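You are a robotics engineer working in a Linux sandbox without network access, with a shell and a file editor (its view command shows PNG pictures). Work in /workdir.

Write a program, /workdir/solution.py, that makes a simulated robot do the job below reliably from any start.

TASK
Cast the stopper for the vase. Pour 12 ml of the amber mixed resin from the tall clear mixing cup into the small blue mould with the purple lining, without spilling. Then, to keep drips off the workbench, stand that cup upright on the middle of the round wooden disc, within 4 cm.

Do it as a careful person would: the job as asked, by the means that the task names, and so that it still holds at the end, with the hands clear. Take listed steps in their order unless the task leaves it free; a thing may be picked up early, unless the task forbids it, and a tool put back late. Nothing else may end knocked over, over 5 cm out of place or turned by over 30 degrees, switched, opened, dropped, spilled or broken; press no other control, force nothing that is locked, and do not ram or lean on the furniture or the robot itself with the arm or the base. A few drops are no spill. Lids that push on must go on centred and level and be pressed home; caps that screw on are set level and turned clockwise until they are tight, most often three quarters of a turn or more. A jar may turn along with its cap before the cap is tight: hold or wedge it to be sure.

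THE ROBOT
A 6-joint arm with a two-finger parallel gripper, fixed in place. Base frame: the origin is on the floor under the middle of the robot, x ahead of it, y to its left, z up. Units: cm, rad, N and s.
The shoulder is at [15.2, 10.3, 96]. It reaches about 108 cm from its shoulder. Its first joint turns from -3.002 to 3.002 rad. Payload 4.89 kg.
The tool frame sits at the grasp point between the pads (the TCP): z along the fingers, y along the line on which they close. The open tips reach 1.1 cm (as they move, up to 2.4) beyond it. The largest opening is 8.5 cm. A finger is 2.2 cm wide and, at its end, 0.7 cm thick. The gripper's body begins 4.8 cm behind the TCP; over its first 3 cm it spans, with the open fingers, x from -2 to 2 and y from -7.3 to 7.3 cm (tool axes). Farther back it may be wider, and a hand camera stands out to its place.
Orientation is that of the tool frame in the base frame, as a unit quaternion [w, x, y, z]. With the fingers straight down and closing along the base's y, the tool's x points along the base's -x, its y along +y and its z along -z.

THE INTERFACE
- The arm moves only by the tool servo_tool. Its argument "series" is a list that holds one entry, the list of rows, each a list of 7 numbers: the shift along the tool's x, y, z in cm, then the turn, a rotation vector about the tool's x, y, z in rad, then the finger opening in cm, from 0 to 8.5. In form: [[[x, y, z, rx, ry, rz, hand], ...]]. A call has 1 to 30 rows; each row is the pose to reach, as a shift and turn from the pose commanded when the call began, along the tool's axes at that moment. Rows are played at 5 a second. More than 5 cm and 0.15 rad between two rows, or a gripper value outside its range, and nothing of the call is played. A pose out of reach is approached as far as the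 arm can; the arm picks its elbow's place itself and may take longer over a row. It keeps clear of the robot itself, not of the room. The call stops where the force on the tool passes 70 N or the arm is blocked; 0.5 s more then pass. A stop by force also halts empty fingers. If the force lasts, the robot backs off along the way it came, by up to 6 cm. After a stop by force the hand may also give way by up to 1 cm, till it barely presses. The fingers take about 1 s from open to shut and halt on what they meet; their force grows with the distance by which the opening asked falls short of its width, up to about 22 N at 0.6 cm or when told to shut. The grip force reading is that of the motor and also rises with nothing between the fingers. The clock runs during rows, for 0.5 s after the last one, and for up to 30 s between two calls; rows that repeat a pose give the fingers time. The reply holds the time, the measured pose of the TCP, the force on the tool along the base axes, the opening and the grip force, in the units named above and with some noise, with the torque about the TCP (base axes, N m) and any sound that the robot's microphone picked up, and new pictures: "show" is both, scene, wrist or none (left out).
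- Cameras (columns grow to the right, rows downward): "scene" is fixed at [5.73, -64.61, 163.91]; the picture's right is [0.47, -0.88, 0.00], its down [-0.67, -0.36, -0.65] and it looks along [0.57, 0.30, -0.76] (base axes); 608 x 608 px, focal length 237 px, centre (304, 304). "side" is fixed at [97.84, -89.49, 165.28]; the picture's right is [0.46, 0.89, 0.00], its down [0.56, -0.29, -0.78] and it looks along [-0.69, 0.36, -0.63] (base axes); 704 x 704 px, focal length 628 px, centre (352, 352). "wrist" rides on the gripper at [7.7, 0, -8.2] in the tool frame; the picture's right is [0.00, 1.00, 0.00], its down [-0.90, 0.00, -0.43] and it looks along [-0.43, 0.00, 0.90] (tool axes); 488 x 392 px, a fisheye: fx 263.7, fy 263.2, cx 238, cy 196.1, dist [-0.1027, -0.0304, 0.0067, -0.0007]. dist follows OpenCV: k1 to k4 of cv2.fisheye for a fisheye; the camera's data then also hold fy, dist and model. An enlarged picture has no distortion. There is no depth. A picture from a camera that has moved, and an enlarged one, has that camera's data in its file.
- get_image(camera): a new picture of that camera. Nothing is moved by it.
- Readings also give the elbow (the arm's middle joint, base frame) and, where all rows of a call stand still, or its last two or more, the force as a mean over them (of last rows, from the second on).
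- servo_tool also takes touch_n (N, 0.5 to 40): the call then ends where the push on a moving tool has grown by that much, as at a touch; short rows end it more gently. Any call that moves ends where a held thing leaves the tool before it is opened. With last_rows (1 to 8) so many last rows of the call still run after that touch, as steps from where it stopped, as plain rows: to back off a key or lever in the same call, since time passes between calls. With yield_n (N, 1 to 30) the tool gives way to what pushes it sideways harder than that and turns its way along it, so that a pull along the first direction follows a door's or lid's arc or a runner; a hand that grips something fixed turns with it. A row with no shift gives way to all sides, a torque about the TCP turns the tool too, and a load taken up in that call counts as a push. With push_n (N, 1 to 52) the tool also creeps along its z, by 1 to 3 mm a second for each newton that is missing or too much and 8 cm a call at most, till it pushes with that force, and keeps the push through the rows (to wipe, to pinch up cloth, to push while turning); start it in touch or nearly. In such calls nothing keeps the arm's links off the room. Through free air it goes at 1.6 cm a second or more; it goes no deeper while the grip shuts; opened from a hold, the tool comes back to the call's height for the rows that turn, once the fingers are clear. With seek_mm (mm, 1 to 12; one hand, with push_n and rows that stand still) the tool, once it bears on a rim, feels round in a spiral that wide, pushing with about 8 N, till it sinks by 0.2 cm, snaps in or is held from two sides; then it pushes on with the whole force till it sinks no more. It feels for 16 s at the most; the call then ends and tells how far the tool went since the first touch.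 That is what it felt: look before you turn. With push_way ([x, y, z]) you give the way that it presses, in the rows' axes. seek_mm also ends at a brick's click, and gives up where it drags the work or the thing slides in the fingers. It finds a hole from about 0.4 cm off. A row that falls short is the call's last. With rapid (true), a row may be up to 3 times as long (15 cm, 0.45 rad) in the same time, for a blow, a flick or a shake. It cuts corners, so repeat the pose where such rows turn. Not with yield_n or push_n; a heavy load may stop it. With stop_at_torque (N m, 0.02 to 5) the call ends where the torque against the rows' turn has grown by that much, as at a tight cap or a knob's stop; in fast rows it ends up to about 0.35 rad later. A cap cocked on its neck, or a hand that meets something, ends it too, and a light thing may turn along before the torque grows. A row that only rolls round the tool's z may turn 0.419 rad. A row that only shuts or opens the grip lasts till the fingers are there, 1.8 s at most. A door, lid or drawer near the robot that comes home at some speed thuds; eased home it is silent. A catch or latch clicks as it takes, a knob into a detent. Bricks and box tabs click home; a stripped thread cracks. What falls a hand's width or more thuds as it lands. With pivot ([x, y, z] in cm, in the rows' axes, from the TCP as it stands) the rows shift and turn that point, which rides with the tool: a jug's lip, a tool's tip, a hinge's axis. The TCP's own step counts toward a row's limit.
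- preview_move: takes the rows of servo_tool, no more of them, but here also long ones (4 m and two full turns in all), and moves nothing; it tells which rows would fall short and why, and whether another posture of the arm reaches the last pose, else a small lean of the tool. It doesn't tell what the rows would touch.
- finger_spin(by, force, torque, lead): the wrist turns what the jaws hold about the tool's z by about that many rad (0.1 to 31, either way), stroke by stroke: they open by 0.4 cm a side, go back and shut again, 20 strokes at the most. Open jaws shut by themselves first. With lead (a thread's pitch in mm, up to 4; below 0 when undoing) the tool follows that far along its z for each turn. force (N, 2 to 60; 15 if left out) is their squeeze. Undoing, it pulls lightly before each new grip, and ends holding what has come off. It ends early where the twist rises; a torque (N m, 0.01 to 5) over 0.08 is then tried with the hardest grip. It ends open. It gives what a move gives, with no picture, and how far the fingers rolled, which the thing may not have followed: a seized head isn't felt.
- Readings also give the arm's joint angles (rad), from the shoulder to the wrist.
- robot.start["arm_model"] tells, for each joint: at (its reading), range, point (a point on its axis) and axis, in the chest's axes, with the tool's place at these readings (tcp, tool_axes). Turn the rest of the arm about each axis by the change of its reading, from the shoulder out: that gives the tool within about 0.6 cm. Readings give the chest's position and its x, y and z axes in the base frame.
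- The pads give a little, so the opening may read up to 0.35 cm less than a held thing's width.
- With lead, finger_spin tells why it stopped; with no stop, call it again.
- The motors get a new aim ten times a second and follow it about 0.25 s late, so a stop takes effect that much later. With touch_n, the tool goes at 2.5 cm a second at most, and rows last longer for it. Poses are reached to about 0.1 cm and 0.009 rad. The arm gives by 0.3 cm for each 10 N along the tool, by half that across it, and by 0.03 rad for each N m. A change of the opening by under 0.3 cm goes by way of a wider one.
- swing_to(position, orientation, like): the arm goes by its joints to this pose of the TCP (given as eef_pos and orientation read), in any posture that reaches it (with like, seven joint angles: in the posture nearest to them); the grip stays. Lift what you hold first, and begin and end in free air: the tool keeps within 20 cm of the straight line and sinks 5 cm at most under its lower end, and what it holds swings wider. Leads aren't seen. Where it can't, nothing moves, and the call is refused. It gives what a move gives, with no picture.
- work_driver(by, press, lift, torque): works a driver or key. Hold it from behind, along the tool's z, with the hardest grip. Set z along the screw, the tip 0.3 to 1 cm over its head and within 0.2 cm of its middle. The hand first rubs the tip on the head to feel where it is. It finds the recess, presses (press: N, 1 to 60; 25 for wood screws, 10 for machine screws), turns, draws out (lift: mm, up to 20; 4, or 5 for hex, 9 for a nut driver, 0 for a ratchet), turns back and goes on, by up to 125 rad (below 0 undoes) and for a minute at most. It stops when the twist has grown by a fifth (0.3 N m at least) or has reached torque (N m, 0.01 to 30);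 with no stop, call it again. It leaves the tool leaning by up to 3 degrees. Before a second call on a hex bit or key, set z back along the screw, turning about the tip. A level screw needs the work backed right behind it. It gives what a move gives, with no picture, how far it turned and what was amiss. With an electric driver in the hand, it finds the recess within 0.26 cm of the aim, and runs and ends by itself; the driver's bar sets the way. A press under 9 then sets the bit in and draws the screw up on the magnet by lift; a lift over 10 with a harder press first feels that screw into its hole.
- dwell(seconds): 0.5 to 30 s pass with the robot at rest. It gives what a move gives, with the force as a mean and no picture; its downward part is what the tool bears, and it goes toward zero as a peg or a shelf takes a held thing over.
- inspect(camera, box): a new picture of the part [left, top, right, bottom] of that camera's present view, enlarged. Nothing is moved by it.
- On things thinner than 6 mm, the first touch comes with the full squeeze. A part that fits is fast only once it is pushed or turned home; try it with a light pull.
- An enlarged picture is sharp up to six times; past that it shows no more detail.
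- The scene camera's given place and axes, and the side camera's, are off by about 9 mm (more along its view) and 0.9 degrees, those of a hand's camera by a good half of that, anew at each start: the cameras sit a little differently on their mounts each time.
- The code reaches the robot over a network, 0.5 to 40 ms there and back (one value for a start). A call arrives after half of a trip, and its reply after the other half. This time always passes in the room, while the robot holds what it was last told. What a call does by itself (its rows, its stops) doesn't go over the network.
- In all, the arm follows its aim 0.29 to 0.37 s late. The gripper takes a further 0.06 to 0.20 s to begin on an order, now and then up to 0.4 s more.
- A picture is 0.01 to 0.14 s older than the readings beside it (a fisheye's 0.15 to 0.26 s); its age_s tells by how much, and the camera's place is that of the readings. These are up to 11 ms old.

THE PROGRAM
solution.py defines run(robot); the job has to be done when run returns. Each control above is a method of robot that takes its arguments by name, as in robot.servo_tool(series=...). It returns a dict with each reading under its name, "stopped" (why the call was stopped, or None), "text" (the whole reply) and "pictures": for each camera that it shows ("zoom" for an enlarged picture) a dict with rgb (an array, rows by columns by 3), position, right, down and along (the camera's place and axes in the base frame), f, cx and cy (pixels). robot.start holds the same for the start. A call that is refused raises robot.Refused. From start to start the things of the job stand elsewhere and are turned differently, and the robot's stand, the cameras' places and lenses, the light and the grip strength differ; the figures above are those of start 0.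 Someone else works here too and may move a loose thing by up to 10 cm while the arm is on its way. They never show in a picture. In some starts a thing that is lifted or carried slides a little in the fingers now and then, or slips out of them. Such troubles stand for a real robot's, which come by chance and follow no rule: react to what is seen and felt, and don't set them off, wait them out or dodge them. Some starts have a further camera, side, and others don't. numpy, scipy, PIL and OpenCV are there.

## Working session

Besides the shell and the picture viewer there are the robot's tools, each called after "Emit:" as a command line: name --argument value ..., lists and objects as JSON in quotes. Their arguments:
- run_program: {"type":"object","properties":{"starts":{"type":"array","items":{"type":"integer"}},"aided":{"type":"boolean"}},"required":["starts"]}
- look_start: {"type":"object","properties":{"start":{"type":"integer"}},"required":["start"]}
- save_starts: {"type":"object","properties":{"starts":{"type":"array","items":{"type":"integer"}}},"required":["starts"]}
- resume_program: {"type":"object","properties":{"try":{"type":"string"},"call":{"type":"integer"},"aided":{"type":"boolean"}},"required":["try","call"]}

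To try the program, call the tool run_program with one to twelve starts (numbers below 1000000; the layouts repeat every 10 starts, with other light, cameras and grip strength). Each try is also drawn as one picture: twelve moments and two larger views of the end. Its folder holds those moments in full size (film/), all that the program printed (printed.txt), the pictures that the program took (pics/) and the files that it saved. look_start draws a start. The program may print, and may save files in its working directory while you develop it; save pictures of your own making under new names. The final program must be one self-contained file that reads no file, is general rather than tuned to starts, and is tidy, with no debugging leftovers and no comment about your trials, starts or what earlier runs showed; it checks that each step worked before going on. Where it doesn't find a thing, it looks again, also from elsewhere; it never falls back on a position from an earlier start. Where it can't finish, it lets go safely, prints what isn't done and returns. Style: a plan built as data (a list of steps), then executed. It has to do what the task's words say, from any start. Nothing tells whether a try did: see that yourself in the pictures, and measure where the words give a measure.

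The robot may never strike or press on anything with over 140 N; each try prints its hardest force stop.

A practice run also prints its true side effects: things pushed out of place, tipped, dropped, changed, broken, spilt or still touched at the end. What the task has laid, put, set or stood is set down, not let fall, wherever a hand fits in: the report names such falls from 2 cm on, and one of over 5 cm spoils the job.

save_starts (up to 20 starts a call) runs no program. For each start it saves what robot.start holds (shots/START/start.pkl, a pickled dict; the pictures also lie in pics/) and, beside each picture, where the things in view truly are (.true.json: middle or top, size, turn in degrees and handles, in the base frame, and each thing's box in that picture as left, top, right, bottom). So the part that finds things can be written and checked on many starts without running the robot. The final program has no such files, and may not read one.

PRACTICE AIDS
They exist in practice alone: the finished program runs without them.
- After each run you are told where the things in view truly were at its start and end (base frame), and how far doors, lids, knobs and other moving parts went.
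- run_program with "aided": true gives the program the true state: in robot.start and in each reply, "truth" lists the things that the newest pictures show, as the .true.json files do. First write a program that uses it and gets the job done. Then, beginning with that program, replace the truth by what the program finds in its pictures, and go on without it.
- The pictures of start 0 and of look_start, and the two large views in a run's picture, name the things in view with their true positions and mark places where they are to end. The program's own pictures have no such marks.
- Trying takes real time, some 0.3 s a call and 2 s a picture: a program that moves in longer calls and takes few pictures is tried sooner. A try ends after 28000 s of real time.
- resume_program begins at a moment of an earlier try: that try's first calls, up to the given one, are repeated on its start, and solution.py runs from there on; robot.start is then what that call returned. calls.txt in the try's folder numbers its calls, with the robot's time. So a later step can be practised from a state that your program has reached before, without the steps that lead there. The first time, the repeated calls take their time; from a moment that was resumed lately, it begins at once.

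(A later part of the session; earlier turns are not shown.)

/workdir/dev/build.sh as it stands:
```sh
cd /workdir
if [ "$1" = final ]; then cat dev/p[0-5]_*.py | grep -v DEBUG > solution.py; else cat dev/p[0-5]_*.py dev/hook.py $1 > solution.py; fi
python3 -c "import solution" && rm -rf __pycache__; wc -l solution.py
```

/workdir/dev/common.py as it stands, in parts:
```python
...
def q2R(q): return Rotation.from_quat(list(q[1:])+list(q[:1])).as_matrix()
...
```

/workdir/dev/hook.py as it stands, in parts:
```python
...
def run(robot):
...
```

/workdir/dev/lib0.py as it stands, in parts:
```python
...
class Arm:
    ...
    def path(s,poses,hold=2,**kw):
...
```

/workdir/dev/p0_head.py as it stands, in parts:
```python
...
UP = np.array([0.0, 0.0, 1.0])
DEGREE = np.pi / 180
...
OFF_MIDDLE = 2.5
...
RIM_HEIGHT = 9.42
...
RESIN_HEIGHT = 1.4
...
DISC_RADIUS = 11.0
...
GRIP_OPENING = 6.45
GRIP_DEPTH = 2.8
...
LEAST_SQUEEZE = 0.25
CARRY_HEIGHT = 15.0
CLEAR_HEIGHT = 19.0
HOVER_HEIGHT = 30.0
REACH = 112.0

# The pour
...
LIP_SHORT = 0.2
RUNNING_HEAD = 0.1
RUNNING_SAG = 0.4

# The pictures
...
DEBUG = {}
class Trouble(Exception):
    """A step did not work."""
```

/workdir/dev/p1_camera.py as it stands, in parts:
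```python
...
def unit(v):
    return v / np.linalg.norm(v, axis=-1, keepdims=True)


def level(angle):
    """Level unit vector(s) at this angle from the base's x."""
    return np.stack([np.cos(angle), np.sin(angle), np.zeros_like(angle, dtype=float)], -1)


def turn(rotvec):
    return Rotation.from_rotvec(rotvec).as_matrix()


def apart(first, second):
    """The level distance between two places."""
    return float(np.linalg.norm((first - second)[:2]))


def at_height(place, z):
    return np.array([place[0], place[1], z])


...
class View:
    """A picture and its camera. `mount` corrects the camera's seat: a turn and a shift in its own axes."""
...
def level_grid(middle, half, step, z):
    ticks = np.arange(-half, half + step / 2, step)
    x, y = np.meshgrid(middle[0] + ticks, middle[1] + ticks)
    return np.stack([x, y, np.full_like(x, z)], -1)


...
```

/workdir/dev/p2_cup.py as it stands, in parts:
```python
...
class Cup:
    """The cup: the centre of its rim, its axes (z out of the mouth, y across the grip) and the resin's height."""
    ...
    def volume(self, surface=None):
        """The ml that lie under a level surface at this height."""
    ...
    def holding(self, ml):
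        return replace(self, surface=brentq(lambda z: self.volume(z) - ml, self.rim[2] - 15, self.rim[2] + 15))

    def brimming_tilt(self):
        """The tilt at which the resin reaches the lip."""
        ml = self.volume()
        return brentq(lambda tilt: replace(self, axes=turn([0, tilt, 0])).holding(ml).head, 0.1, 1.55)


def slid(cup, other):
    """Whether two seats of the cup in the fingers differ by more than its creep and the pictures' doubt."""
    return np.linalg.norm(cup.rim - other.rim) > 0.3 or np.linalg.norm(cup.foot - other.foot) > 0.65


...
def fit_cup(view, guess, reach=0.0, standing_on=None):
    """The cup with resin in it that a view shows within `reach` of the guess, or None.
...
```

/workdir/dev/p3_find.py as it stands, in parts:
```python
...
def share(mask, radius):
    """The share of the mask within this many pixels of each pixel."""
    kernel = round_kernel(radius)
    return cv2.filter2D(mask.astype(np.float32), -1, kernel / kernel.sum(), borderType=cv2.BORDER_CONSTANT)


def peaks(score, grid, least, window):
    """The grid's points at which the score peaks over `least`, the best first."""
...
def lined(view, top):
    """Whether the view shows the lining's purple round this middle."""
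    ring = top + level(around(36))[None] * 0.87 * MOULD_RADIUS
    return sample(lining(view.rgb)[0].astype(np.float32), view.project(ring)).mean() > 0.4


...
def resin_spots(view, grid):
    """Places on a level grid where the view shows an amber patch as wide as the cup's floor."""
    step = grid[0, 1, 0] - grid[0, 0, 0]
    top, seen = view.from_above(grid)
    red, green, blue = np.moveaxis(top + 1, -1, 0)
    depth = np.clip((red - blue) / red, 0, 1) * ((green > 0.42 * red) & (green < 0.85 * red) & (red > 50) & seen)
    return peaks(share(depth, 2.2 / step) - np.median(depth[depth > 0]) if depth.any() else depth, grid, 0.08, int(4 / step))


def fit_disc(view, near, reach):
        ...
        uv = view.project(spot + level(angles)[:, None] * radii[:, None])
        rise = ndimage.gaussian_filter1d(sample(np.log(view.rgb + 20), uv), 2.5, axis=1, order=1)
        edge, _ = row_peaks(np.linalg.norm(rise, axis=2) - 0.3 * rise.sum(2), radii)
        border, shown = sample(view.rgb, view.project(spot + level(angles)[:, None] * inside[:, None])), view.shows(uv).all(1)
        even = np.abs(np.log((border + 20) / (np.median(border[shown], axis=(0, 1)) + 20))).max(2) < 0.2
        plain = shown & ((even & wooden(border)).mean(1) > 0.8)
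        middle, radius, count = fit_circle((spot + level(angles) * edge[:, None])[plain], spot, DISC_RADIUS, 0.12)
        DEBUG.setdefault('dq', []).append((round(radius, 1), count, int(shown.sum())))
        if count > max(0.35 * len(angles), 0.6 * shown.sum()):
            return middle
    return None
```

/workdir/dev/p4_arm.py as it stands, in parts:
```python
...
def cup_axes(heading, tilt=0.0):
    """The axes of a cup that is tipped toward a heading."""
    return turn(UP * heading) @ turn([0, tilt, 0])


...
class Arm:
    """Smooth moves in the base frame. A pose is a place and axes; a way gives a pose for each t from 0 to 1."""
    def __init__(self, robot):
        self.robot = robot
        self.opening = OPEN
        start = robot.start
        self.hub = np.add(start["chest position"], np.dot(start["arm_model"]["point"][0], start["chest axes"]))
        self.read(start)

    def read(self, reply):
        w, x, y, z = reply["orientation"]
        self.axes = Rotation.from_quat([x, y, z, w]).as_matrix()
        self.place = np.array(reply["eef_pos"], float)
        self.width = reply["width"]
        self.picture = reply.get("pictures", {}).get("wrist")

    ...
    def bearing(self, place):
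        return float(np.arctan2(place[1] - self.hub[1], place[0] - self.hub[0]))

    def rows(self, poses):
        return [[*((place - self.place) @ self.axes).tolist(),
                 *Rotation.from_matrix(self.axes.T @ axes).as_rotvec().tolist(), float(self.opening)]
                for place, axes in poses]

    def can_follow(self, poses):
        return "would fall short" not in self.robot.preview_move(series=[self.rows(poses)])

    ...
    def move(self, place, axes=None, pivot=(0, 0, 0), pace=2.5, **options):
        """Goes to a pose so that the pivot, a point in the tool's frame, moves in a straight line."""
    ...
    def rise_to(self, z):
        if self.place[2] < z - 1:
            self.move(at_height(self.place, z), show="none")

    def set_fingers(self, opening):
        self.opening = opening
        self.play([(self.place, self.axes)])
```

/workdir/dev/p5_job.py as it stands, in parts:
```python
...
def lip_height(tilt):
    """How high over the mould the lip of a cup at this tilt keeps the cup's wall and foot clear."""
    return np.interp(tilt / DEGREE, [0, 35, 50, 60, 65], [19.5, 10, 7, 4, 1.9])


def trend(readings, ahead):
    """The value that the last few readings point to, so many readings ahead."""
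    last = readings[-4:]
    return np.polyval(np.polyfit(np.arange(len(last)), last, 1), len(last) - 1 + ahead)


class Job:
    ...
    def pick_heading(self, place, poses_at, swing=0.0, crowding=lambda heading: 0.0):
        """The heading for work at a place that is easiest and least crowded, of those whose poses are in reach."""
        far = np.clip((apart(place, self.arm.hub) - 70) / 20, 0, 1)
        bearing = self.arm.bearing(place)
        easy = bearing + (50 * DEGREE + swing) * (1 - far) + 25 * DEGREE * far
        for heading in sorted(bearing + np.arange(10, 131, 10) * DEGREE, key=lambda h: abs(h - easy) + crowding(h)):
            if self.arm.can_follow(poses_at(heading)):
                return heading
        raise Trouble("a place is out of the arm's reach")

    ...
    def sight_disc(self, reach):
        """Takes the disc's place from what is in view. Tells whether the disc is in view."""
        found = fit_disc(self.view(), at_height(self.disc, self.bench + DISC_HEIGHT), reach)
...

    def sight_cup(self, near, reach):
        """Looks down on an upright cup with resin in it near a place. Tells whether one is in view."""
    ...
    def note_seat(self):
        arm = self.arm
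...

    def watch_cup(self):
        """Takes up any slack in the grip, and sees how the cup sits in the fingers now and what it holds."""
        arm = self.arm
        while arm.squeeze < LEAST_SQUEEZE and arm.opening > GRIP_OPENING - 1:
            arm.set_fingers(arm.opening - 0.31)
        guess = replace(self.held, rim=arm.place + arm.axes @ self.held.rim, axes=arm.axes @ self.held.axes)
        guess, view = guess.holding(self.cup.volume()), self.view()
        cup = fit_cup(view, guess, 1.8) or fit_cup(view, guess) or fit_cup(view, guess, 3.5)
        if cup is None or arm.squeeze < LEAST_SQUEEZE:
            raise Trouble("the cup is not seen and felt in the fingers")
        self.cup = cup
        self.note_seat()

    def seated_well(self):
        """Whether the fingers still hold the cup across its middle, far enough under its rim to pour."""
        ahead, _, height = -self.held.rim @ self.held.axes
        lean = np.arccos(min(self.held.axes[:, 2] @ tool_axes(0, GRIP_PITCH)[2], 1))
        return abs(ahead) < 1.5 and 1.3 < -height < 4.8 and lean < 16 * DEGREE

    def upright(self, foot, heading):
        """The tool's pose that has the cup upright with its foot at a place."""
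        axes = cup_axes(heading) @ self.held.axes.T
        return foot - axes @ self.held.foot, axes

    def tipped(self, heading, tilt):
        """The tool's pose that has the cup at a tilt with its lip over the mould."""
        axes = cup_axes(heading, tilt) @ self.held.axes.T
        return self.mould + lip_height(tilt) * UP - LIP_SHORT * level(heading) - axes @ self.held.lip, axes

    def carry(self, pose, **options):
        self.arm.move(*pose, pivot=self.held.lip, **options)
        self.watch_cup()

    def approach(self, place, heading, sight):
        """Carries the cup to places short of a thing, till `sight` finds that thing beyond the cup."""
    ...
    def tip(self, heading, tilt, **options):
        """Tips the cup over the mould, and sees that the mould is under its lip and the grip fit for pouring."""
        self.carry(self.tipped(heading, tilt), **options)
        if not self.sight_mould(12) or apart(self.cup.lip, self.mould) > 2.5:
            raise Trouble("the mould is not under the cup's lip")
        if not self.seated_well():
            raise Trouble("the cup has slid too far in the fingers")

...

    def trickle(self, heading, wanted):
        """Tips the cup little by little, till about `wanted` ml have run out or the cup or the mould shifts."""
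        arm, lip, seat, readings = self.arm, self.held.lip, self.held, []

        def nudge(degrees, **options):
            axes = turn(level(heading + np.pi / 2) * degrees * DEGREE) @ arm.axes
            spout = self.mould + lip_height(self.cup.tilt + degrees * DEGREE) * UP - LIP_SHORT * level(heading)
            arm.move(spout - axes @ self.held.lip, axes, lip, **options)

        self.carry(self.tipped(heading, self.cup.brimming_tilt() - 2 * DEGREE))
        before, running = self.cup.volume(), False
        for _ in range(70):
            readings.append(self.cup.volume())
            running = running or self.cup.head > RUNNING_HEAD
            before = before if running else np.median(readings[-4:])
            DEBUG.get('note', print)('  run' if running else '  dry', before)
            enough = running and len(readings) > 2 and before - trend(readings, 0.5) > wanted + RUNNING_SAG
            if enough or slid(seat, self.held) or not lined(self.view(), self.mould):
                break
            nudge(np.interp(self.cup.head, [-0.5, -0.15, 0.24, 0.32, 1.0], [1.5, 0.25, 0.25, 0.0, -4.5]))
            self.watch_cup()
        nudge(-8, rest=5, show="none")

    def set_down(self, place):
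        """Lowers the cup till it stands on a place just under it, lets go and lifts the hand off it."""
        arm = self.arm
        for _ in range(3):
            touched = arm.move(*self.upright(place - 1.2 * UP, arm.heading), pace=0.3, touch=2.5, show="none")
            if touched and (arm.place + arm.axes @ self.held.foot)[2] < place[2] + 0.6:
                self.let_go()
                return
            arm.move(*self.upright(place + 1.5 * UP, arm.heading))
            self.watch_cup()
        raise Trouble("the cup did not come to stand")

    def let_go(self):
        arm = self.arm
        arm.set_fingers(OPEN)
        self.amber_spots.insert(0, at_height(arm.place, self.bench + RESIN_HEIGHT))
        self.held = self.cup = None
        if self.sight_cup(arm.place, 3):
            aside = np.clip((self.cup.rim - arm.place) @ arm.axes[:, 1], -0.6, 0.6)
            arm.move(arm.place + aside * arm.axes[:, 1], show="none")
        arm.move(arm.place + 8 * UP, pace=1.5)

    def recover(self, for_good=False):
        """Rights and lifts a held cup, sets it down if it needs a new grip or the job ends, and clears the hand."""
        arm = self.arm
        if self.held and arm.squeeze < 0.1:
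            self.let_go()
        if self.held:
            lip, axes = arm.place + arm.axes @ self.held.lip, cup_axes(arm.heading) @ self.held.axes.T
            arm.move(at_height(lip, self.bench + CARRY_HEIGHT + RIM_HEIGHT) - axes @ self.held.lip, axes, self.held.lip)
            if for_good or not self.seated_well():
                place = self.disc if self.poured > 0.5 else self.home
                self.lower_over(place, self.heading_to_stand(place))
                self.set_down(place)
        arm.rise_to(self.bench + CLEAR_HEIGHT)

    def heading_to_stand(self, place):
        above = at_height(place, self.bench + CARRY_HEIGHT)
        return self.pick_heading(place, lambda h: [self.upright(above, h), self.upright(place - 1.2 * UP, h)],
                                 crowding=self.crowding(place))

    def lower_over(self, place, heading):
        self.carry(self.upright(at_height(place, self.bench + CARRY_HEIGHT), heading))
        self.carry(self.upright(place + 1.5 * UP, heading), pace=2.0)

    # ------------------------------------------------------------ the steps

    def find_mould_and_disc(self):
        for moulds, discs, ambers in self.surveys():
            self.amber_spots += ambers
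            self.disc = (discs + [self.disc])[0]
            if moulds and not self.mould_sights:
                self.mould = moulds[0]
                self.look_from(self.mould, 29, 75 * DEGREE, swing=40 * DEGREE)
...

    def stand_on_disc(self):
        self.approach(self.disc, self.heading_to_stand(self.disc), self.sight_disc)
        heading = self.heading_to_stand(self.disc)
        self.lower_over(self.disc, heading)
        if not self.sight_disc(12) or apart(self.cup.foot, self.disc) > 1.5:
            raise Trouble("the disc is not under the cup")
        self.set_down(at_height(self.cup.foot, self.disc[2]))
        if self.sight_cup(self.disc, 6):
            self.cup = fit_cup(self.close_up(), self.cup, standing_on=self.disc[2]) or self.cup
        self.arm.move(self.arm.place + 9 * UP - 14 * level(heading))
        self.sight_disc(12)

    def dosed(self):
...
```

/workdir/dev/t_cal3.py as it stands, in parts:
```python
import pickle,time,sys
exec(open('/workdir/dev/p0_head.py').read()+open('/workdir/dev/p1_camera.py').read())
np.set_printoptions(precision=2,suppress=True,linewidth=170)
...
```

View /workdir/pics/a.png

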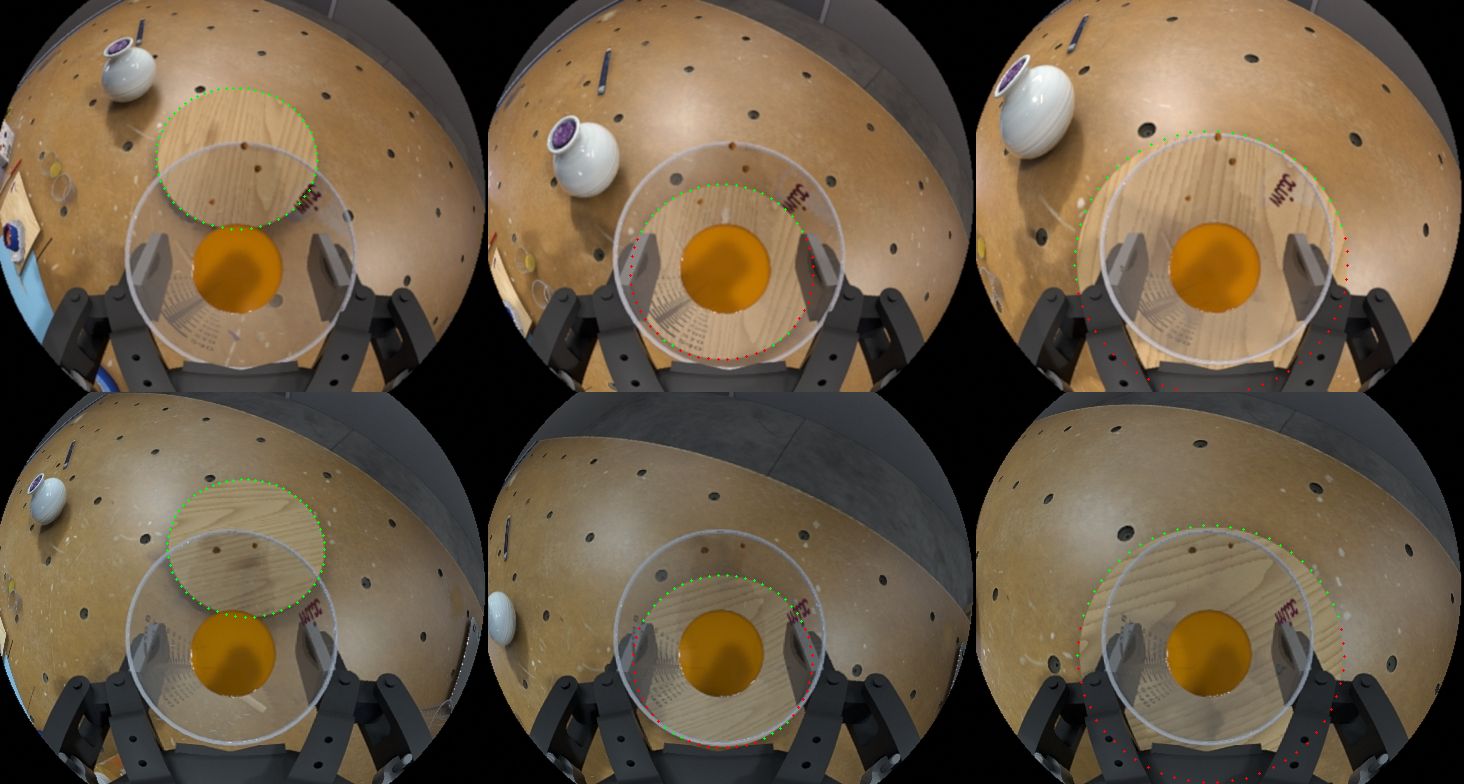

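```bash
cd /workdir && python3 - <<'E'
import re
def sub(f,a,b):
    s=open(f).read(); assert s.count(a)==1,(f,a,s.count(a)); open(f,'w').write(s.replace(a,b))
sub('dev/p3_find.py','''    return peaks(share(depth, 2.2 / step) - np.median(depth[depth > 0]) if depth.any() else depth, grid, 0.08, int(4 / step))
''','''    wood = min(np.median(depth[depth > 0]), 0.7) if depth.any() else 0.0
    return peaks(share(depth, 2.2 / step), grid, wood + 0.08, int(4 / step))
''')
sub('dev/p3_find.py','''        if count > max(0.35 * len(angles), 0.6 * shown.sum()):''','''        if count > max(0.28 * len(angles), 0.6 * shown.sum()) and abs(radius - DISC_RADIUS) < 0.7:''')
sub('dev/p4_arm.py','''        self.hub = np.add(start["chest position"], np.dot(start["arm_model"]["point"][0], start["chest axes"]))
''','''        points, axes, tcp = (np.array(start["arm_model"][key], float) for key in ("point", "axis", "tcp"))
        self.hub = start["chest position"] + points[0] @ start["chest axes"]
        self.wrist_links = np.abs([(tcp - points[5]) @ axes[6], (points[6] - points[5]) @ axes[5],
                                   (points[5] - points[0]) @ axes[1]])
''')
sub('dev/p4_arm.py','''    def rows(self, poses):''','''    def wrist_height(self, place, axes):
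        """The height of the joints at the forearm's end when the tool has this pose."""
        behind, inward, sideways = self.wrist_links
        knuckle = place - behind * axes[:, 2]
        plane = self.bearing(knuckle) - np.arcsin(min(sideways / apart(knuckle, self.hub), 1))
        return knuckle[2] - inward * unit(np.cross(axes[:, 2], level(plane + np.pi / 2)))[2]

    def rows(self, poses):''')
E
cat > dev/t_tmp.py <<'E'
exec(open('/workdir/dev/common.py').read())
sys.path.insert(0,'dev'); from fk import fk
for r in ('011_start22','011_start24'):
  D=pickle.load(open(f'runs/{r}/log.pkl','rb'))
  class R: start=D['log'][0][3]
  arm=Arm(R); print(arm.wrist_links); E=[]
  for n,_,_,o in D['log']:
    if n=='servo_tool': arm.read(o); E.append((arm.wrist_height(arm.place,arm.axes),fk(R.start,o['joint angles'])[0][4,2]))
  E=np.array(E); print(np.abs(E[:,0]-E[:,1]).max(),E[:14,0],E[:,0].min())
D=pickle.load(open('runs/011_start22/log.pkl','rb'))
for i in (-3,-2):
    o=D['log'][i][3]; v=View(o['pictures']['wrist'],D['mount']); near=np.array(o['eef_pos']); A=q2R(o['orientation']); h=np.arctan2(A[0,1],-A[1,1])
    for reach in (3,6):
      sp=resin_spots(v, level_grid(near, reach + 4, 0.25, 91.8 + RESIN_HEIGHT))
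      print(i,near,sp)
      for spot in sp[:2]:
        guess = Cup(at_height(spot, 91.8 + RIM_HEIGHT), cup_axes(h), spot[2])
        c=fit_cup(v, guess, 1.5, standing_on=91.8); print(c and (c.rim,c.volume()),np.array(DEBUG['q']))
for k in range(20):
    s=pickle.load(open(f'shots/{k}/start.pkl','rb')); print(k,s['joint angles'],s['chest position'],list(s['pictures']))
E
python3 dev/t_tmp.py
```

```text
[24.2 10.  13.4]
0.12095998997320123 [144.31 133.62 137.08 123.44 116.27 110.61 111.   111.02 112.11 125.9  131.1  127.91 128.34 127.18] 105.33441874451941
[24.2 10.  13.4]
0.10332457187102762 [145.9  146.11 133.75 137.72 124.01 117.16 111.8  111.99 112.03 113.19 126.96 131.64 127.45 127.66] 107.34412634171647
-3 [97.47 11.38 97.45] [array([98.72, 12.38, 93.2 ])]
(array([ 98.71,  11.95, 101.05]), 28.15112819855092) [0.92 1.   0.17 0.17]
-3 [97.47 11.38 97.45] [array([98.72, 12.38, 93.2 ])]
(array([ 98.71,  11.95, 101.05]), 28.15112819855092) [0.92 1.   0.17 0.17]
-2 [ 97.43  11.4  105.55] [array([98.43, 12.15, 93.2 ])]
(array([ 98.73,  11.97, 100.99]), 26.228551877152732) [1.   1.   0.05 0.17]
-2 [ 97.43  11.4  105.55] [array([98.43, 12.15, 93.2 ])]
(array([ 98.73,  11.97, 100.99]), 26.228551877152732) [1.   1.   0.05 0.17]
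0 [-0.733, -0.059, 0.0, 1.41, 1.351, 1.571, -0.733] [0.0, -0.01, 96.0] ['scene', 'wrist', 'side']
1 [-1.566, -0.089, 0.0, 1.487, 1.4, 1.571, -1.566] [-0.0, -0.0, 95.99] ['scene', 'wrist', 'side']
2 [0.958, -0.124, 0.0, 1.499, 1.375, 1.571, 0.958] [-0.01, -0.01, 96.01] ['scene', 'wrist', 'side']
3 [-1.93, -0.077, 0.0, 1.508, 1.431, 1.571, -1.93] [0.02, -0.01, 96.02] ['scene', 'wrist', 'side']
4 [-1.134, -0.237, 0.0, 1.606, 1.37, 1.571, -1.136] [-0.01, -0.01, 95.98] ['scene', 'wrist', 'side']
5 [0.482, -0.183, 0.0, 1.442, 1.258, 1.571, 0.482] [0.01, 0.0, 95.99] ['scene', 'wrist', 'side']
6 [-0.843, 0.028, 0.0, 1.356, 1.384, 1.571, -0.843] [0.01, 0.01, 96.01] ['scene', 'wrist', 'side']
7 [-0.874, 0.021, 0.0, 1.335, 1.358, 1.571, -0.874] [0.0, 0.03, 95.99] ['scene', 'wrist', 'side']
8 [0.878, -0.134, 0.0, 1.599, 1.466, 1.571, 0.878] [0.01, 0.01, 96.0] ['scene', 'wrist', 'side']
9 [-1.684, -0.18, 0.0, 1.55, 1.37, 1.571, -1.684] [-0.01, 0.01, 96.02] ['scene', 'wrist', 'side']
10 [-1.997, 0.855, 0.0, 0.284, 1.141, 1.571, -1.997] [-0.01, -0.0, 96.0] ['scene', 'wrist', 'side']
11 [-1.339, -0.246, 0.0, 1.646, 1.4, 1.571, -1.339] [-0.0, -0.0, 96.0] ['scene', 'wrist', 'side']
12 [0.19, -0.08, 0.0, 1.428, 1.347, 1.571, 0.19] [-0.0, -0.03, 96.01] ['scene', 'wrist', 'side']
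13 [-2.096, 0.909, 0.0, 0.182, 1.091, 1.571, -2.096] [0.0, 0.01, 96.0] ['scene', 'wrist', 'side']
14 [-2.046, 0.88, 0.0, 0.239, 1.119, 1.571, -2.046] [0.01, -0.01, 96.0] ['scene', 'wrist', 'side']
15 [0.0, -0.19, 0.0, 1.466, 1.278, 1.571, -0.002] [0.01, 0.0, 96.01] ['scene', 'wrist', 'side']
16 [-1.805, -0.112, 0.0, 1.632, 1.52, 1.571, -1.805] [0.0, 0.0, 95.98] ['scene', 'wrist', 'side']
17 [-1.965, 0.14, 0.0, 1.377, 1.518, 1.573, -1.965] [0.01, -0.0, 95.99] ['scene', 'wrist', 'side']
18 [0.801, -0.117, 0.0, 1.374, 1.257, 1.571, 0.801] [0.01, -0.0, 95.99] ['scene', 'wrist', 'side']
19 [-1.517, -0.187, 0.0, 1.571, 1.382, 1.571, -1.517] [-0.0, 0.01, 96.01] ['scene', 'wrist', 'side']
```

```bash
cd /workdir && cat > dev/ed.py <<'E'
def sub(f,a,b):
    s=open(f).read(); assert s.count(a)==1,(f,a,s.count(a)); open(f,'w').write(s.replace(a,b))
def between(f,a,z,b):
    s=open(f).read(); assert s.count(a)==1,(f,a,s.count(a)); i=s.index(a); j=s.index(z,i+1); open(f,'w').write(s[:i]+b+s[j:])
E
python3 - <<'E'
import sys; sys.path.insert(0,'dev'); from ed import *
J='dev/p5_job.py'
between(J,'''        for heading in sorted(bearing + np.arange(10, 131''','''            if self.arm.can_follow(poses_at''','''
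        def cost(heading):
            wrist = min(self.arm.wrist_height(*pose) for pose in poses_at(heading)) - self.bench
            return abs(heading - easy) + crowding(heading) + 0.6 * max(WRIST_HEIGHT + 1.5 - wrist, 0)

        for heading in sorted(bearing + np.arange(10, 131, 10) * DEGREE, key=cost):
''')
between(J,'''    def watch_cup(self):''','''    def seated_well''','''    def watch_cup(self):
        """Takes up any slack in the grip and looks at the cup's seat and resin. Tells whether they could be seen."""
        arm = self.arm
        while arm.squeeze < LEAST_SQUEEZE and arm.opening > GRIP_OPENING - 1:
            arm.set_fingers(arm.opening - 0.31)
        if arm.squeeze < LEAST_SQUEEZE:
            raise Trouble("the cup is not in the fingers")
        guess = replace(self.held, rim=arm.place + arm.axes @ self.held.rim, axes=arm.axes @ self.held.axes)
        guess, view = guess.holding(self.cup.volume()), self.view()
        seen = fit_cup(view, guess, 1.8) or fit_cup(view, guess) or fit_cup(view, guess, 3.5)
        self.cup = seen or guess
        self.note_seat()
        if not seen: DEBUG.get('note', print)('UNSEEN', DEBUG['q'])
        return seen is not None

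''')
between(J,'''    def upright(self, foot, heading):''','''    def tipped''','''    def upright(self, place, heading, lift=0.0):
        """The tool's pose that has the cup's foot `lift` over a place, as upright as the wrist's height allows there."""
        for lean in np.arange(9) * DEGREE:
            axes = cup_axes(heading, lean) @ self.held.axes.T
            if self.arm.wrist_height(place - axes @ self.held.foot, axes) > self.bench + WRIST_HEIGHT:
                break
        return place + lift * UP - axes @ self.held.foot, axes

''')
sub(J,'''        self.arm.move(*pose, pivot=self.held.lip, **options)
        self.watch_cup()
''','''        """Moves the held cup. Tells whether it is seen in the fingers afterwards."""
        if self.arm.move(*pose, pivot=self.held.lip, **options):
            raise Trouble("the cup met something on its way")
        return self.watch_cup()
''')
sub(J,'''        self.carry(self.tipped(heading, tilt), **options)
        if not self.sight_mould''','''        if not self.carry(self.tipped(heading, tilt), **options):
            raise Trouble("the cup is not to be seen in the fingers")
        if not self.sight_mould''')
between(J,'''    def trickle(self''','''    def let_go''','''    def trickle(self, heading, wanted):
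        """Tips the cup little by little, till about `wanted` ml have run out or the cup or the mould shifts."""
        arm, seat, readings, running = self.arm, self.held, [], False

        def nudge(degrees, **options):
            axes = turn(level(heading + np.pi / 2) * degrees * DEGREE) @ arm.axes
            spout = self.mould + lip_height(self.cup.tilt + degrees * DEGREE) * UP - LIP_SHORT * level(heading)
            arm.move(spout - axes @ self.held.lip, axes, self.held.lip, **options)

        seen = self.carry(self.tipped(heading, self.cup.brimming_tilt() - 2 * DEGREE))
        while seen and len(readings) < 80 and not slid(seat, self.held) and lined(self.view(), self.mould):
            readings.append(self.cup.volume() + ML_PER_MISREAD_TILT * self.held.axes[:, 2] @ seat.axes[:, 0])
            if not running:
                before, running = np.median(readings[-6:]), self.cup.head > RUNNING_HEAD
            to_go = max((wanted - AFTER_RUN) * FALL_PER_ML, LEAST_FALL) - before + trend(readings, 0.5)
            DEBUG.get('note', print)('  run' if running else '  dry', readings[-1], before, to_go)
            if running and to_go < 0:
                break
            step = np.interp(to_go, [0, 4], [0.12, 0.25]) if running else 0.25
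            nudge(np.interp(self.cup.head, [-0.5, -0.15, 0.24, 0.32, 1.0], [1.5, step, step, 0.0, -4.5]))
            seen = self.watch_cup()
        nudge(-8, rest=5, show="none")

    def heading_to_stand(self, place):
        above = at_height(place, self.bench + CARRY_HEIGHT)
        return self.pick_heading(place, lambda h: [self.upright(above, h), self.upright(place, h)],
                                 crowding=self.crowding(place))

    def hover(self, place, heading):
        self.carry(self.upright(at_height(place, self.bench + CARRY_HEIGHT), heading))

    def set_down(self, place, heading):
        """Lowers the cup till it stands on a place under it, lets go and lifts the hand off it."""
        arm = self.arm
        for _ in range(4):
            seat = self.held
            self.carry(self.upright(place, heading, 1.8), touch=6.0)
            if slid(seat, self.held):
                continue
            touched = arm.move(*self.upright(place, heading, -1.2), pace=0.3, touch=2.5, show="none")
            DEBUG.get('note', print)('touch', touched, (arm.place + arm.axes @ self.held.foot) - place, arm.wrist_height(arm.place, arm.axes))
            if touched and (arm.place + arm.axes @ self.held.foot)[2] < place[2] + 0.9:
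                self.let_go()
                return
        raise Trouble("the cup did not come to stand")

''')
between(J,'''    def recover(self''','''    # ------------------------------------------------------------ the steps''','''    def recover(self, for_good=False):
        """Rights and lifts a held cup, sets it down if it needs a new grip or the job ends, and clears the hand."""
        arm = self.arm
        if self.held and arm.squeeze < 0.1:
            self.let_go()
        if self.held:
            lip, axes = arm.place + arm.axes @ self.held.lip, cup_axes(arm.heading) @ self.held.axes.T
            self.carry((at_height(lip, self.bench + CARRY_HEIGHT + RIM_HEIGHT) - axes @ self.held.lip, axes))
        for place in [self.disc, self.home] if self.poured > 0.5 else [self.home, self.disc]:
            if self.held and (for_good or not (self.dosed() or self.seated_well())):
                with suppress(Trouble):
                    arm.rise_to(self.bench + CARRY_HEIGHT + RIM_HEIGHT - GRIP_DEPTH)
                    heading = self.heading_to_stand(place)
                    self.hover(place, heading)
                    self.set_down(place, heading)
        arm.rise_to(self.bench + CLEAR_HEIGHT)

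''')
between(J,'''    def stand_on_disc(self):''','''        if self.sight_cup(self.disc, 6):''','''    def stand_on_disc(self):
        self.approach(self.disc, self.heading_to_stand(self.disc), self.sight_disc)
        heading = self.heading_to_stand(self.disc)
        self.hover(self.disc, heading)
        if self.sight_disc(12) and apart(self.cup.foot, self.disc) > OFF_MIDDLE:
            raise Trouble("the disc is not under the cup")
        self.set_down(self.disc, heading)
''')
sub(J,'''    last = readings[-4:]
    return np.polyval(np.polyfit(np.arange(len(last)), last, 1), len(last) - 1 + ahead)
''','''    last = (readings[:1] * 4 + readings)[-5:]
    return np.polyval(np.polyfit(np.arange(-4, 1), last, 1), ahead)
''')
H='dev/p0_head.py'
sub(H,'''RUNNING_HEAD = 0.1
RUNNING_SAG = 0.4
''','''RUNNING_HEAD = 0.06
ML_PER_MISREAD_TILT = 95.0
FALL_PER_ML = 1.04
AFTER_RUN = 0.65
LEAST_FALL = 0.8
''')
sub(H,'''HOVER_HEIGHT = 30.0
''','''HOVER_HEIGHT = 30.0
WRIST_HEIGHT = 20.0
''')
E
sh dev/build.sh
```

```text
1124 solution.py
```

Emit:
run_program --starts '[22,24,26,28]' --aided true

```text
start 22: the program crashed; ended at 131 s after 65 calls; force stops 0; side effects: mixing cup is still touched; picture: runs/012_start22/film.png
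truly, at the start (base frame, cm): mixing cup middle [73.1, 29.3, 94.7], turned -40.0 degrees; silicone mould middle [44.7, 45.4, 93.1], turned 90.0 degrees; round table top middle [98.7, 12.0, 90.9], turned 144.0 degrees; bottle cap middle [62.4, 4.6, 101.5], turned 130.0 degrees; bottle cap middle [67.8, 0.7, 101.5], turned 130.0 degrees; screwdriver middle [44.9, 6.4, 91.5], turned 50.0 degrees; sheathing tape middle [49.8, -14.9, 93.0], turned 148.0 degrees; hardener bottle middle [62.4, 4.6, 96.0], turned 130.0 degrees; resin bottle middle [67.8, 0.7, 96.0], turned 130.0 degrees; masking tape middle [42.0, 16.8, 91.7], turned 100.0 degrees; stirring stick middle [82.0, 2.0, 90.1], turned 90.0 degrees
truly, at the end (base frame, cm): mixing cup middle [99.2, 12.6, 96.9], turned -78.0 degrees; silicone mould middle [44.7, 45.4, 93.1], turned 90.0 degrees; round table top middle [98.7, 12.0, 90.9], turned 144.0 degrees; stirring stick middle [82.0, 2.0, 90.1], turned 90.0 degrees; resin bottle middle [67.8, 0.7, 96.0], turned 130.0 degrees; bottle cap middle [67.8, 0.7, 101.5], turned 130.0 degrees; hardener bottle middle [62.4, 4.6, 96.0], turned 130.0 degrees; bottle cap middle [62.4, 4.6, 101.5], turned 130.0 degrees; mixing cup middle [92.0, -29.0, 94.7], turned 130.0 degrees; vase middle [82.0, 49.5, 96.0], turned 90.0 degrees; putty plug middle [82.0, 49.5, 100.7], turned 90.0 degrees
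truly, parts that move: resin box lid turns from 0 (shut) to 170 (open) degrees: 36.5 at the start, 36.5 to 36.5 on the way, 36.5 at the end
Traceback (most recent call last):
  File "solution.py", line 1122, in run
    _run(R)
    ~~~~^^^
  File "solution.py", line 1086, in run
    left[0].act(job)
    ~~~~~~~~~~~^^^^^
  File "solution.py", line 1049, in stand_on_disc
    self.set_down(self.disc, heading)
    ~~~~~~~~~~~~~^^^^^^^^^^^^^^^^^^^^
  File "solution.py", line 931, in set_down
    DEBUG.get('note', print)('touch', touched, (arm.place + arm.axes @ self.held.foot) - place, arm.wrist_height(arm.place, arm.axes))
    ~~~~~~~~~~~~~~~~~~~~~~~~^^^^^^^^^^^^^^^^^^^^^^^^^^^^^^^^^^^^^^^^^^^^^^^^^^^^^^^^^^^^^^^^^^^^^^^^^^^^^^^^^^^^^^^^^^^^^^^^^^^^^^^^^^
  File "solution.py", line 1119, in note
    job.held.rim if job.held else c.rim if c else '', *[np.round(m, 2) if not isinstance(m, Exception) else m for m in more], file=F, flush=True)
                                                        ~~~~~~~~^^^^^^
numpy._core._exceptions._UFuncOutputCastingError: Cannot cast ufunc 'multiply' output from dtype('float64') to dtype('bool') with casting rule 'same_kind'

start 24: the program crashed; ended at 93 s after 54 calls; force stops 0; side effects: mixing cup is still touched; picture: runs/012_start24/film.png
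truly, at the start (base frame, cm): mixing cup middle [21.7, -59.2, 94.7], turned -106.0 degrees; silicone mould middle [45.3, -39.8, 93.1], turned 0.0 degrees; round table top middle [26.9, -80.5, 90.9], turned -54.0 degrees; bottle cap middle [0.6, -62.8, 101.5], turned 40.0 degrees; mixing cup middle [-29.0, -87.0, 94.7], turned 40.0 degrees; resin bottle middle [0.6, -62.8, 96.0], turned 40.0 degrees; bottle cap middle [4.5, -57.4, 101.5], turned 40.0 degrees; stirring stick middle [2.0, -77.0, 90.1], turned 0.0 degrees; mixing cup middle [-40.0, -82.0, 94.7], turned 70.0 degrees; hardener bottle middle [4.5, -57.4, 96.0], turned 40.0 degrees; sheathing tape middle [-14.9, -44.8, 93.0], turned 58.0 degrees; putty scrap middle [10.0, -62.9, 90.1], turned 0.0 degrees; pot lid middle [-44.0, -55.0, 95.9], turned 0.0 degrees; stick tin middle [-50.0, -72.0, 93.4], turned 0.0 degrees; bead pot middle [-44.0, -55.0, 93.1], turned 0.0 degrees
truly, at the end (base frame, cm): mixing cup middle [27.2, -80.4, 96.6], turned -74.0 degrees; silicone mould middle [45.3, -39.8, 93.1], turned 0.0 degrees; round table top middle [26.9, -80.5, 90.9], turned -54.0 degrees; vase middle [49.5, -77.1, 96.0], turned 0.0 degrees; putty plug middle [49.5, -77.1, 100.7], turned 0.0 degrees; putty scrap middle [10.0, -62.9, 90.1], turned 0.0 degrees; stirring stick middle [2.0, -77.0, 90.1], turned 0.0 degrees; measuring cup middle [41.4, -57.5, 91.6], turned 20.0 degrees; resin bottle middle [0.6, -62.8, 96.0], turned 40.0 degrees; bottle cap middle [0.6, -62.8, 101.5], turned 40.0 degrees; hardener bottle middle [4.5, -57.4, 96.0], turned 40.0 degrees; bottle cap middle [4.5, -57.4, 101.5], turned 40.0 degrees; measuring cup middle [48.2, -56.9, 91.6], turned 150.0 degrees; masking tape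 middle [16.7, -37.0, 91.7], turned 10.0 degrees
truly, parts that move: resin box lid turns from 0 (shut) to 170 (open) degrees: 36.5 at the start, 36.5 to 36.5 on the way, 36.5 at the end
pr>
    return any(self.play([way((leg + t) / legs) for t in ramp ** 2 * (3 - 2 * ramp)],
               ~~~~~~~~~^^^^^^^^^^^^^^^^^^^^^^^^^^^^^^^^^^^^^^^^^^^^^^^^^^^^^^^^^^^^^
                         show=show if leg == legs - 1 else "none", **options) for leg in range(legs))
                         ^^^^^^^^^^^^^^^^^^^^^^^^^^^^^^^^^^^^^^^^^^^^^^^^^^^^
  File "solution.py", line 611, in play
    raise Trouble(reply["stopped"] or "the arm fell short of its aim")
<run_path>.Trouble: the arm fell short of its aim

During handling of the above exception, another exception occurred:

Traceback (most recent call last):
  File "solution.py", line 1122, in run
    _run(R)
    ~~~~^^^
  File "solution.py", line 1095, in run
    job.recover(for_good=troubles == MOST_TROUBLES)
    ~~~~~~~~~~~^^^^^^^^^^^^^^^^^^^^^^^^^^^^^^^^^^^^
  File "solution.py", line 961, in recover
    self.set_down(place, heading)
    ~~~~~~~~~~~~~^^^^^^^^^^^^^^^^
  File "solution.py", line 931, in set_down
    DEBUG.get('note', print)('touch', touched, (arm.place + arm.axes @ self.held.foot) - place, arm.wrist_height(arm.place, arm.axes))
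    ~~~~~~~~~~~~~~~~~~~~~~~~^^^^^^^^^^^^^^^^^^^^^^^^^^^^^^^^^^^^^^^^^^^^^^^^^^^^^^^^^^^^^^^^^^^^^^^^^^^^^^^^^^^^^^^^^^^^^^^^^^^^^^^^^^
  File "solution.py", line 1119, in note
    job.held.rim if job.held else c.rim if c else '', *[np.round(m, 2) if not isinstance(m, Exception) else m for m in more], file=F, flush=True)
                                                        ~~~~~~~~^^^^^^
numpy._core._exceptions._UFuncOutputCastingError: Cannot cast ufunc 'multiply' output from dtype('float64') to dtype('bool') with casting rule 'same_kind'

start 26: the program crashed; ended at 138 s after 73 calls; force stops 0; side effects: mixing cup is still touched; picture: runs/012_start26/film.png
truly, at the start (base frame, cm): mixing cup middle [33.5, -54.1, 94.7], turned 103.0 degrees; silicone mould middle [50.3, -39.8, 93.1], turned 0.0 degrees; round table top middle [29.8, -81.6, 90.9], turned 54.0 degrees; crumpled cling film middle [49.8, -39.8, 91.8]; wood splint middle [43.4, -34.3, 90.2], turned 4.0 degrees; paper towel middle [44.6, -30.6, 89.6], its own corners [[28.3, -38.5, 90.0], [53.6, -46.2, 90.0], [60.9, -22.3, 89.9], [35.8, -19.3, 82.8]], 95% lying open; plywood offcut middle [54.1, -41.5, 90.6], turned 4.0 degrees; resin box lid middle [77.9, -42.4, 104.2], turned to 36.5 degrees (shut 0.0, open 170.0); taped dowel middle [68.2, -36.2, 90.3], turned -97.0 degrees; masking tape middle [21.7, -37.0, 91.7], turned 10.0 degrees; measuring cup middle [53.2, -56.9, 91.6], turned 150.0 degrees; measuring cup middle [46.4, -57.5, 91.6], turned 20.0 degrees; resin box middle [77.9, -42.3, 96.3], turned -30.0 degrees
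truly, at the end (base frame, cm): mixing cup middle [29.7, -81.4, 96.5], turned 72.0 degrees; silicone mould middle [50.3, -39.7, 93.1], turned 0.0 degrees; round table top middle [29.8, -81.6, 90.9], turned 54.0 degrees; stirring stick middle [7.0, -77.0, 90.1], turned 0.0 degrees; putty scrap middle [15.0, -62.9, 90.1], turned 0.0 degrees; putty plug middle [54.5, -77.1, 100.7], turned 0.0 degrees; vase middle [54.5, -77.1, 96.0], turned 0.0 degrees; measuring cup middle [46.4, -57.5, 91.6], turned 20.0 degrees; resin bottle middle [5.6, -62.8, 96.0], turned 40.0 degrees; bottle cap middle [5.6, -62.8, 101.5], turned 40.0 degrees; hardener bottle middle [9.5, -57.4, 96.0], turned 40.0 degrees; bottle cap middle [9.5, -57.4, 101.5], turned 40.0 degrees; measuring cup middle [53.2, -56.9, 91.6], turned 150.0 degrees
truly, parts that move: resin box lid turns from 0 (shut) to 170 (open) degrees: 36.5 at the start, 36.5 to 36.5 on the way, 36.5 at the end
Traceback (most recent call last):
  File "solution.py", line 1122, in run
    _run(R)
    ~~~~^^^
  File "solution.py", line 1086, in run
    left[0].act(job)
    ~~~~~~~~~~~^^^^^
  File "solution.py", line 1049, in stand_on_disc
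    self.set_down(self.disc, heading)
    ~~~~~~~~~~~~~^^^^^^^^^^^^^^^^^^^^
  File "solution.py", line 931, in set_down
    DEBUG.get('note', print)('touch', touched, (arm.place + arm.axes @ self.held.foot) - place, arm.wrist_height(arm.place, arm.axes))
    ~~~~~~~~~~~~~~~~~~~~~~~~^^^^^^^^^^^^^^^^^^^^^^^^^^^^^^^^^^^^^^^^^^^^^^^^^^^^^^^^^^^^^^^^^^^^^^^^^^^^^^^^^^^^^^^^^^^^^^^^^^^^^^^^^^
  File "solution.py", line 1119, in note
    job.held.rim if job.held else c.rim if c else '', *[np.round(m, 2) if not isinstance(m, Exception) else m for m in more], file=F, flush=True)
                                                        ~~~~~~~~^^^^^^
numpy._core._exceptions._UFuncOutputCastingError: Cannot cast ufunc 'multiply' output from dtype('float64') to dtype('bool') with casting rule 'same_kind'

start 28: the program crashed; ended at 172 s after 92 calls; force stops 0; side effects: mixing cup is still touched; picture: runs/012_start28/film.png
truly, at the start (base frame, cm): mixing cup middle [71.0, 25.6, 94.7], turned 41.0 degrees; silicone mould middle [44.7, 45.4, 93.1], turned 90.0 degrees; round table top middle [99.9, 14.6, 90.9], turned 12.0 degrees; paper towel middle [35.6, 39.6, 89.6], its own corners [[43.5, 23.3, 90.0], [51.2, 48.6, 90.0], [27.3, 55.9, 89.9], [24.3, 30.8, 82.8]], 95% lying open; wood splint middle [39.3, 38.4, 90.2], turned 94.0 degrees
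truly, at the end (base frame, cm): mixing cup middle [100.0, 14.7, 96.5], turned 7.0 degrees; silicone mould middle [44.7, 45.4, 93.1], turned 90.0 degrees; round table top middle [99.9, 14.6, 90.9], turned 12.0 degrees; stirring stick middle [82.0, 2.0, 90.1], turned 90.0 degrees; putty scrap middle [67.9, 10.1, 90.1], turned 90.0 degrees; resin bottle middle [67.8, 0.7, 96.0], turned 130.0 degrees; bottle cap middle [67.8, 0.7, 101.5], turned 130.0 degrees; hardener bottle middle [62.4, 4.6, 96.0], turned 130.0 degrees; bottle cap middle [62.4, 4.6, 101.5], turned 130.0 degrees; putty plug middle [82.0, 49.5, 100.7], turned 90.0 degrees; vase middle [82.0, 49.5, 96.0], turned 90.0 degrees; mixing cup middle [92.0, -29.0, 94.7], turned 130.0 degrees
truly, parts that move: resin box lid turns from 0 (shut) to 170 (open) degrees: 36.5 at the start, 36.5 to 36.5 on the way, 36.5 at the end
Traceback (most recent call last):
  File "solution.py", line 1122, in run
    _run(R)
    ~~~~^^^
  File "solution.py", line 1086, in run
    left[0].act(job)
    ~~~~~~~~~~~^^^^^
  File "solution.py", line 1049, in stand_on_disc
    self.set_down(self.disc, heading)
    ~~~~~~~~~~~~~^^^^^^^^^^^^^^^^^^^^
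  File "solution.py", line 931, in set_down
    DEBUG.get('note', print)('touch', touched, (arm.place + arm.axes @ self.held.foot) - place, arm.wrist_height(arm.place, arm.axes))
    ~~~~~~~~~~~~~~~~~~~~~~~~^^^^^^^^^^^^^^^^^^^^^^^^^^^^^^^^^^^^^^^^^^^^^^^^^^^^^^^^^^^^^^^^^^^^^^^^^^^^^^^^^^^^^^^^^^^^^^^^^^^^^^^^^^
  File "solution.py", line 1119, in note
    job.held.rim if job.held else c.rim if c else '', *[np.round(m, 2) if not isinstance(m, Exception) else m for m in more], file=F, flush=True)
                                                        ~~~~~~~~^^^^^^
numpy._core._exceptions._UFuncOutputCastingError: Cannot cast ufunc 'multiply' output from dtype('float64') to dtype('bool') with casting rule 'same_kind'
```

```bash
cd /workdir; sed -i 's/if not isinstance(m, Exception) else m/if not isinstance(m, (Exception, bool, str)) else m/' dev/hook.py && cat > dev/lg.py <<'E'
import sys,re,glob
for d in sys.argv[1:]:
  for f in sorted(glob.glob(f'/workdir/runs/{d}*/log.txt')):
    print('==',f.split('/')[-2]); run=[]
    for l in open(f):
        if l.startswith('  '):
            t=l.split(); run.append((t[0],t[-3],t[-2],t[-1],t[9],t[11])); continue
        if run:
            print('    ml',' '.join(('*' if r[0]=='run' and (i==0 or run[i-1][0]=='dry') else '')+'%.1f'%float(r[1]) for i,r in enumerate(run)),'| before',run[-1][2],'togo',run[-1][3],'maxhead',max(float(r[4]) for r in run),'arm',run[-1][5]); run=[]
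        if not re.match('find|true',l): print(l.rstrip()[:230])
    print('>>',open(f.replace('log.txt','printed.txt')).read().strip()[-200:].split('\n')[-1])
E
python3 dev/lg.py 012
```

```text
== 012_start22
pick up the cup #16 41.4 6.77 tilt 0.50 V 42.03 head -7.632 arm -0.32 [ 1.93  0.07 -1.84]
gauge #24 56.0 6.77 tilt 49.69 V 40.83 head -2.351 arm 49.91 [ 1.86  0.1  -1.9 ] 0.0 [44.85 45.45 94.79]
    ml 36.9 36.6 36.1 36.6 36.3 36.3 36.7 *36.8 37.2 36.5 35.6 35.4 35.5 34.5 33.4 32.3 30.4 30.5 29.8 29.5 27.9 26.4 25.6 25.4 | before 36.48 togo -0.35 maxhead 0.234 arm 75.81
gauge #52 99.3 6.77 tilt 50.36 V 29.51 head -2.645 arm 50.67 [ 1.91  0.09 -1.92] 11.32 [44.85 45.41 94.84]
pour 12 ml into the mould #53 104.1 6.77 tilt 0.55 V 31.34 head -8.044 arm 0.37 [ 1.93  0.09 -1.9 ]
>> numpy._core._exceptions._UFuncOutputCastingError: Cannot cast ufunc 'multiply' output from dtype('float64') to dtype('bool') with casting rule 'same_kind'
== 012_start24
pick up the cup #20 41.5 6.81 tilt 0.26 V 40.67 head -7.700 arm 0.23 [ 1.9   0.11 -1.77]
TROUBLE #27 49.8 6.45 tilt 4.36 V 41.23 head -7.389 arm -3.01 [ 2.72  0.1  -1.6 ] stopped in row 12: the arm was blocked (upper arm on something outside); the commanded pose is now the measured one
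TROUBLE #34 58.2 6.45 tilt 0.37 V 41.79 head -7.650 arm -9.99 [ 3.72  0.03 -1.23] stopped in row 13: the arm was blocked (upper arm on something outside); the commanded pose is now the measured one
TROUBLE #41 67.3 6.41 tilt 2.20 V 41.53 head -7.535 arm -11.54 [ 4.06  0.01 -1.19] stopped in row 13: the arm was blocked (upper arm on something outside); the commanded pose is now the measured one
TROUBLE #45 71.8 6.33 tilt 0.10 V 41.34 head -7.685 arm -12.04 [ 4.06  0.05 -1.21] the arm fell short of its aim
>> numpy._core._exceptions._UFuncOutputCastingError: Cannot cast ufunc 'multiply' output from dtype('float64') to dtype('bool') with casting rule 'same_kind'
== 012_start26
pick up the cup #20 39.9 6.77 tilt 0.87 V 40.53 head -7.665 arm 0.24 [ 2.12  0.2  -1.84]
gauge #28 53.1 6.77 tilt 51.40 V 39.69 head -2.169 arm 49.77 [ 2.15  0.17 -1.85] 0.0 [ 50.54 -39.89  94.75]
gauge #33 62.9 6.77 tilt 49.52 V 40.15 head -2.394 arm 48.41 [ 2.1   0.23 -1.83] -0.46 [ 50.46 -39.91  94.76]
    ml 32.9 31.4 30.9 32.0 32.4 31.6 31.5 31.7 32.1 32.0 *33.1 32.5 31.5 32.3 31.4 31.3 30.3 29.7 28.9 27.1 26.6 25.1 24.0 23.4 23.0 19.7 19.2 | before 31.82 togo -0.98 maxhead 0.208 arm 75.47
gauge #64 112.3 6.77 tilt 49.20 V 28.37 head -2.838 arm 48.36 [ 2.08  0.23 -1.84] 11.32 [ 50.42 -39.92  94.72]
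pour 12 ml into the mould #65 117.2 6.77 tilt 0.47 V 28.31 head -8.170 arm -0.95 [ 2.16  0.16 -1.86]
>> numpy._core._exceptions._UFuncOutputCastingError: Cannot cast ufunc 'multiply' output from dtype('float64') to dtype('bool') with casting rule 'same_kind'
== 012_start28
pick up the cup #16 39.9 6.82 tilt 0.42 V 40.92 head -7.680 arm -0.04 [ 1.93  0.01 -1.85]
gauge #24 54.0 6.82 tilt 49.90 V 40.47 head -2.336 arm 49.51 [ 1.9  0.1 -1.9] 0.0 [44.81 45.42 94.79]
    ml 35.9 35.4 35.8 35.8 35.7 35.9 *35.4 34.8 34.6 34.9 34.5 34.5 34.4 33.9 32.6 32.3 32.2 31.3 30.7 29.6 27.7 27.7 25.8 25.5 24.9 24.4 | before 35.71 togo -0.12 maxhead 0.19 arm 76.25
gauge #54 98.7 6.91 tilt 50.36 V 29.41 head -2.649 arm 50.46 [ 1.9   0.11 -1.88] 11.07 [44.82 45.41 94.82]
    ml 23.3 23.0 23.0 23.5 23.6 23.9 *23.7 22.8 22.8 | before 23.55 togo -0.03 maxhead 0.081 arm 75.06
gauge #67 119.6 6.91 tilt 50.74 V 29.29 head -2.604 arm 50.97 [ 1.92  0.11 -1.85] 11.19 [44.82 45.41 94.75]
    ml 24.0 24.9 24.2 24.3 23.9 25.7 24.5 23.4 *24.7 24.5 23.4 23.2 | before 24.4 togo -0.13 maxhead 0.109 arm 76.01
gauge #83 145.0 6.84 tilt 50.34 V 28.87 head -2.670 arm 50.98 [ 1.93  0.08 -1.86] 11.6 [44.82 45.41 94.73]
pour 12 ml into the mould #84 149.8 6.84 tilt 0.55 V 30.29 head -8.085 arm 0.67 [ 1.91  0.08 -1.84]
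>> numpy._core._exceptions._UFuncOutputCastingError: Cannot cast ufunc 'multiply' output from dtype('float64') to dtype('bool') with casting rule 'same_kind'
```

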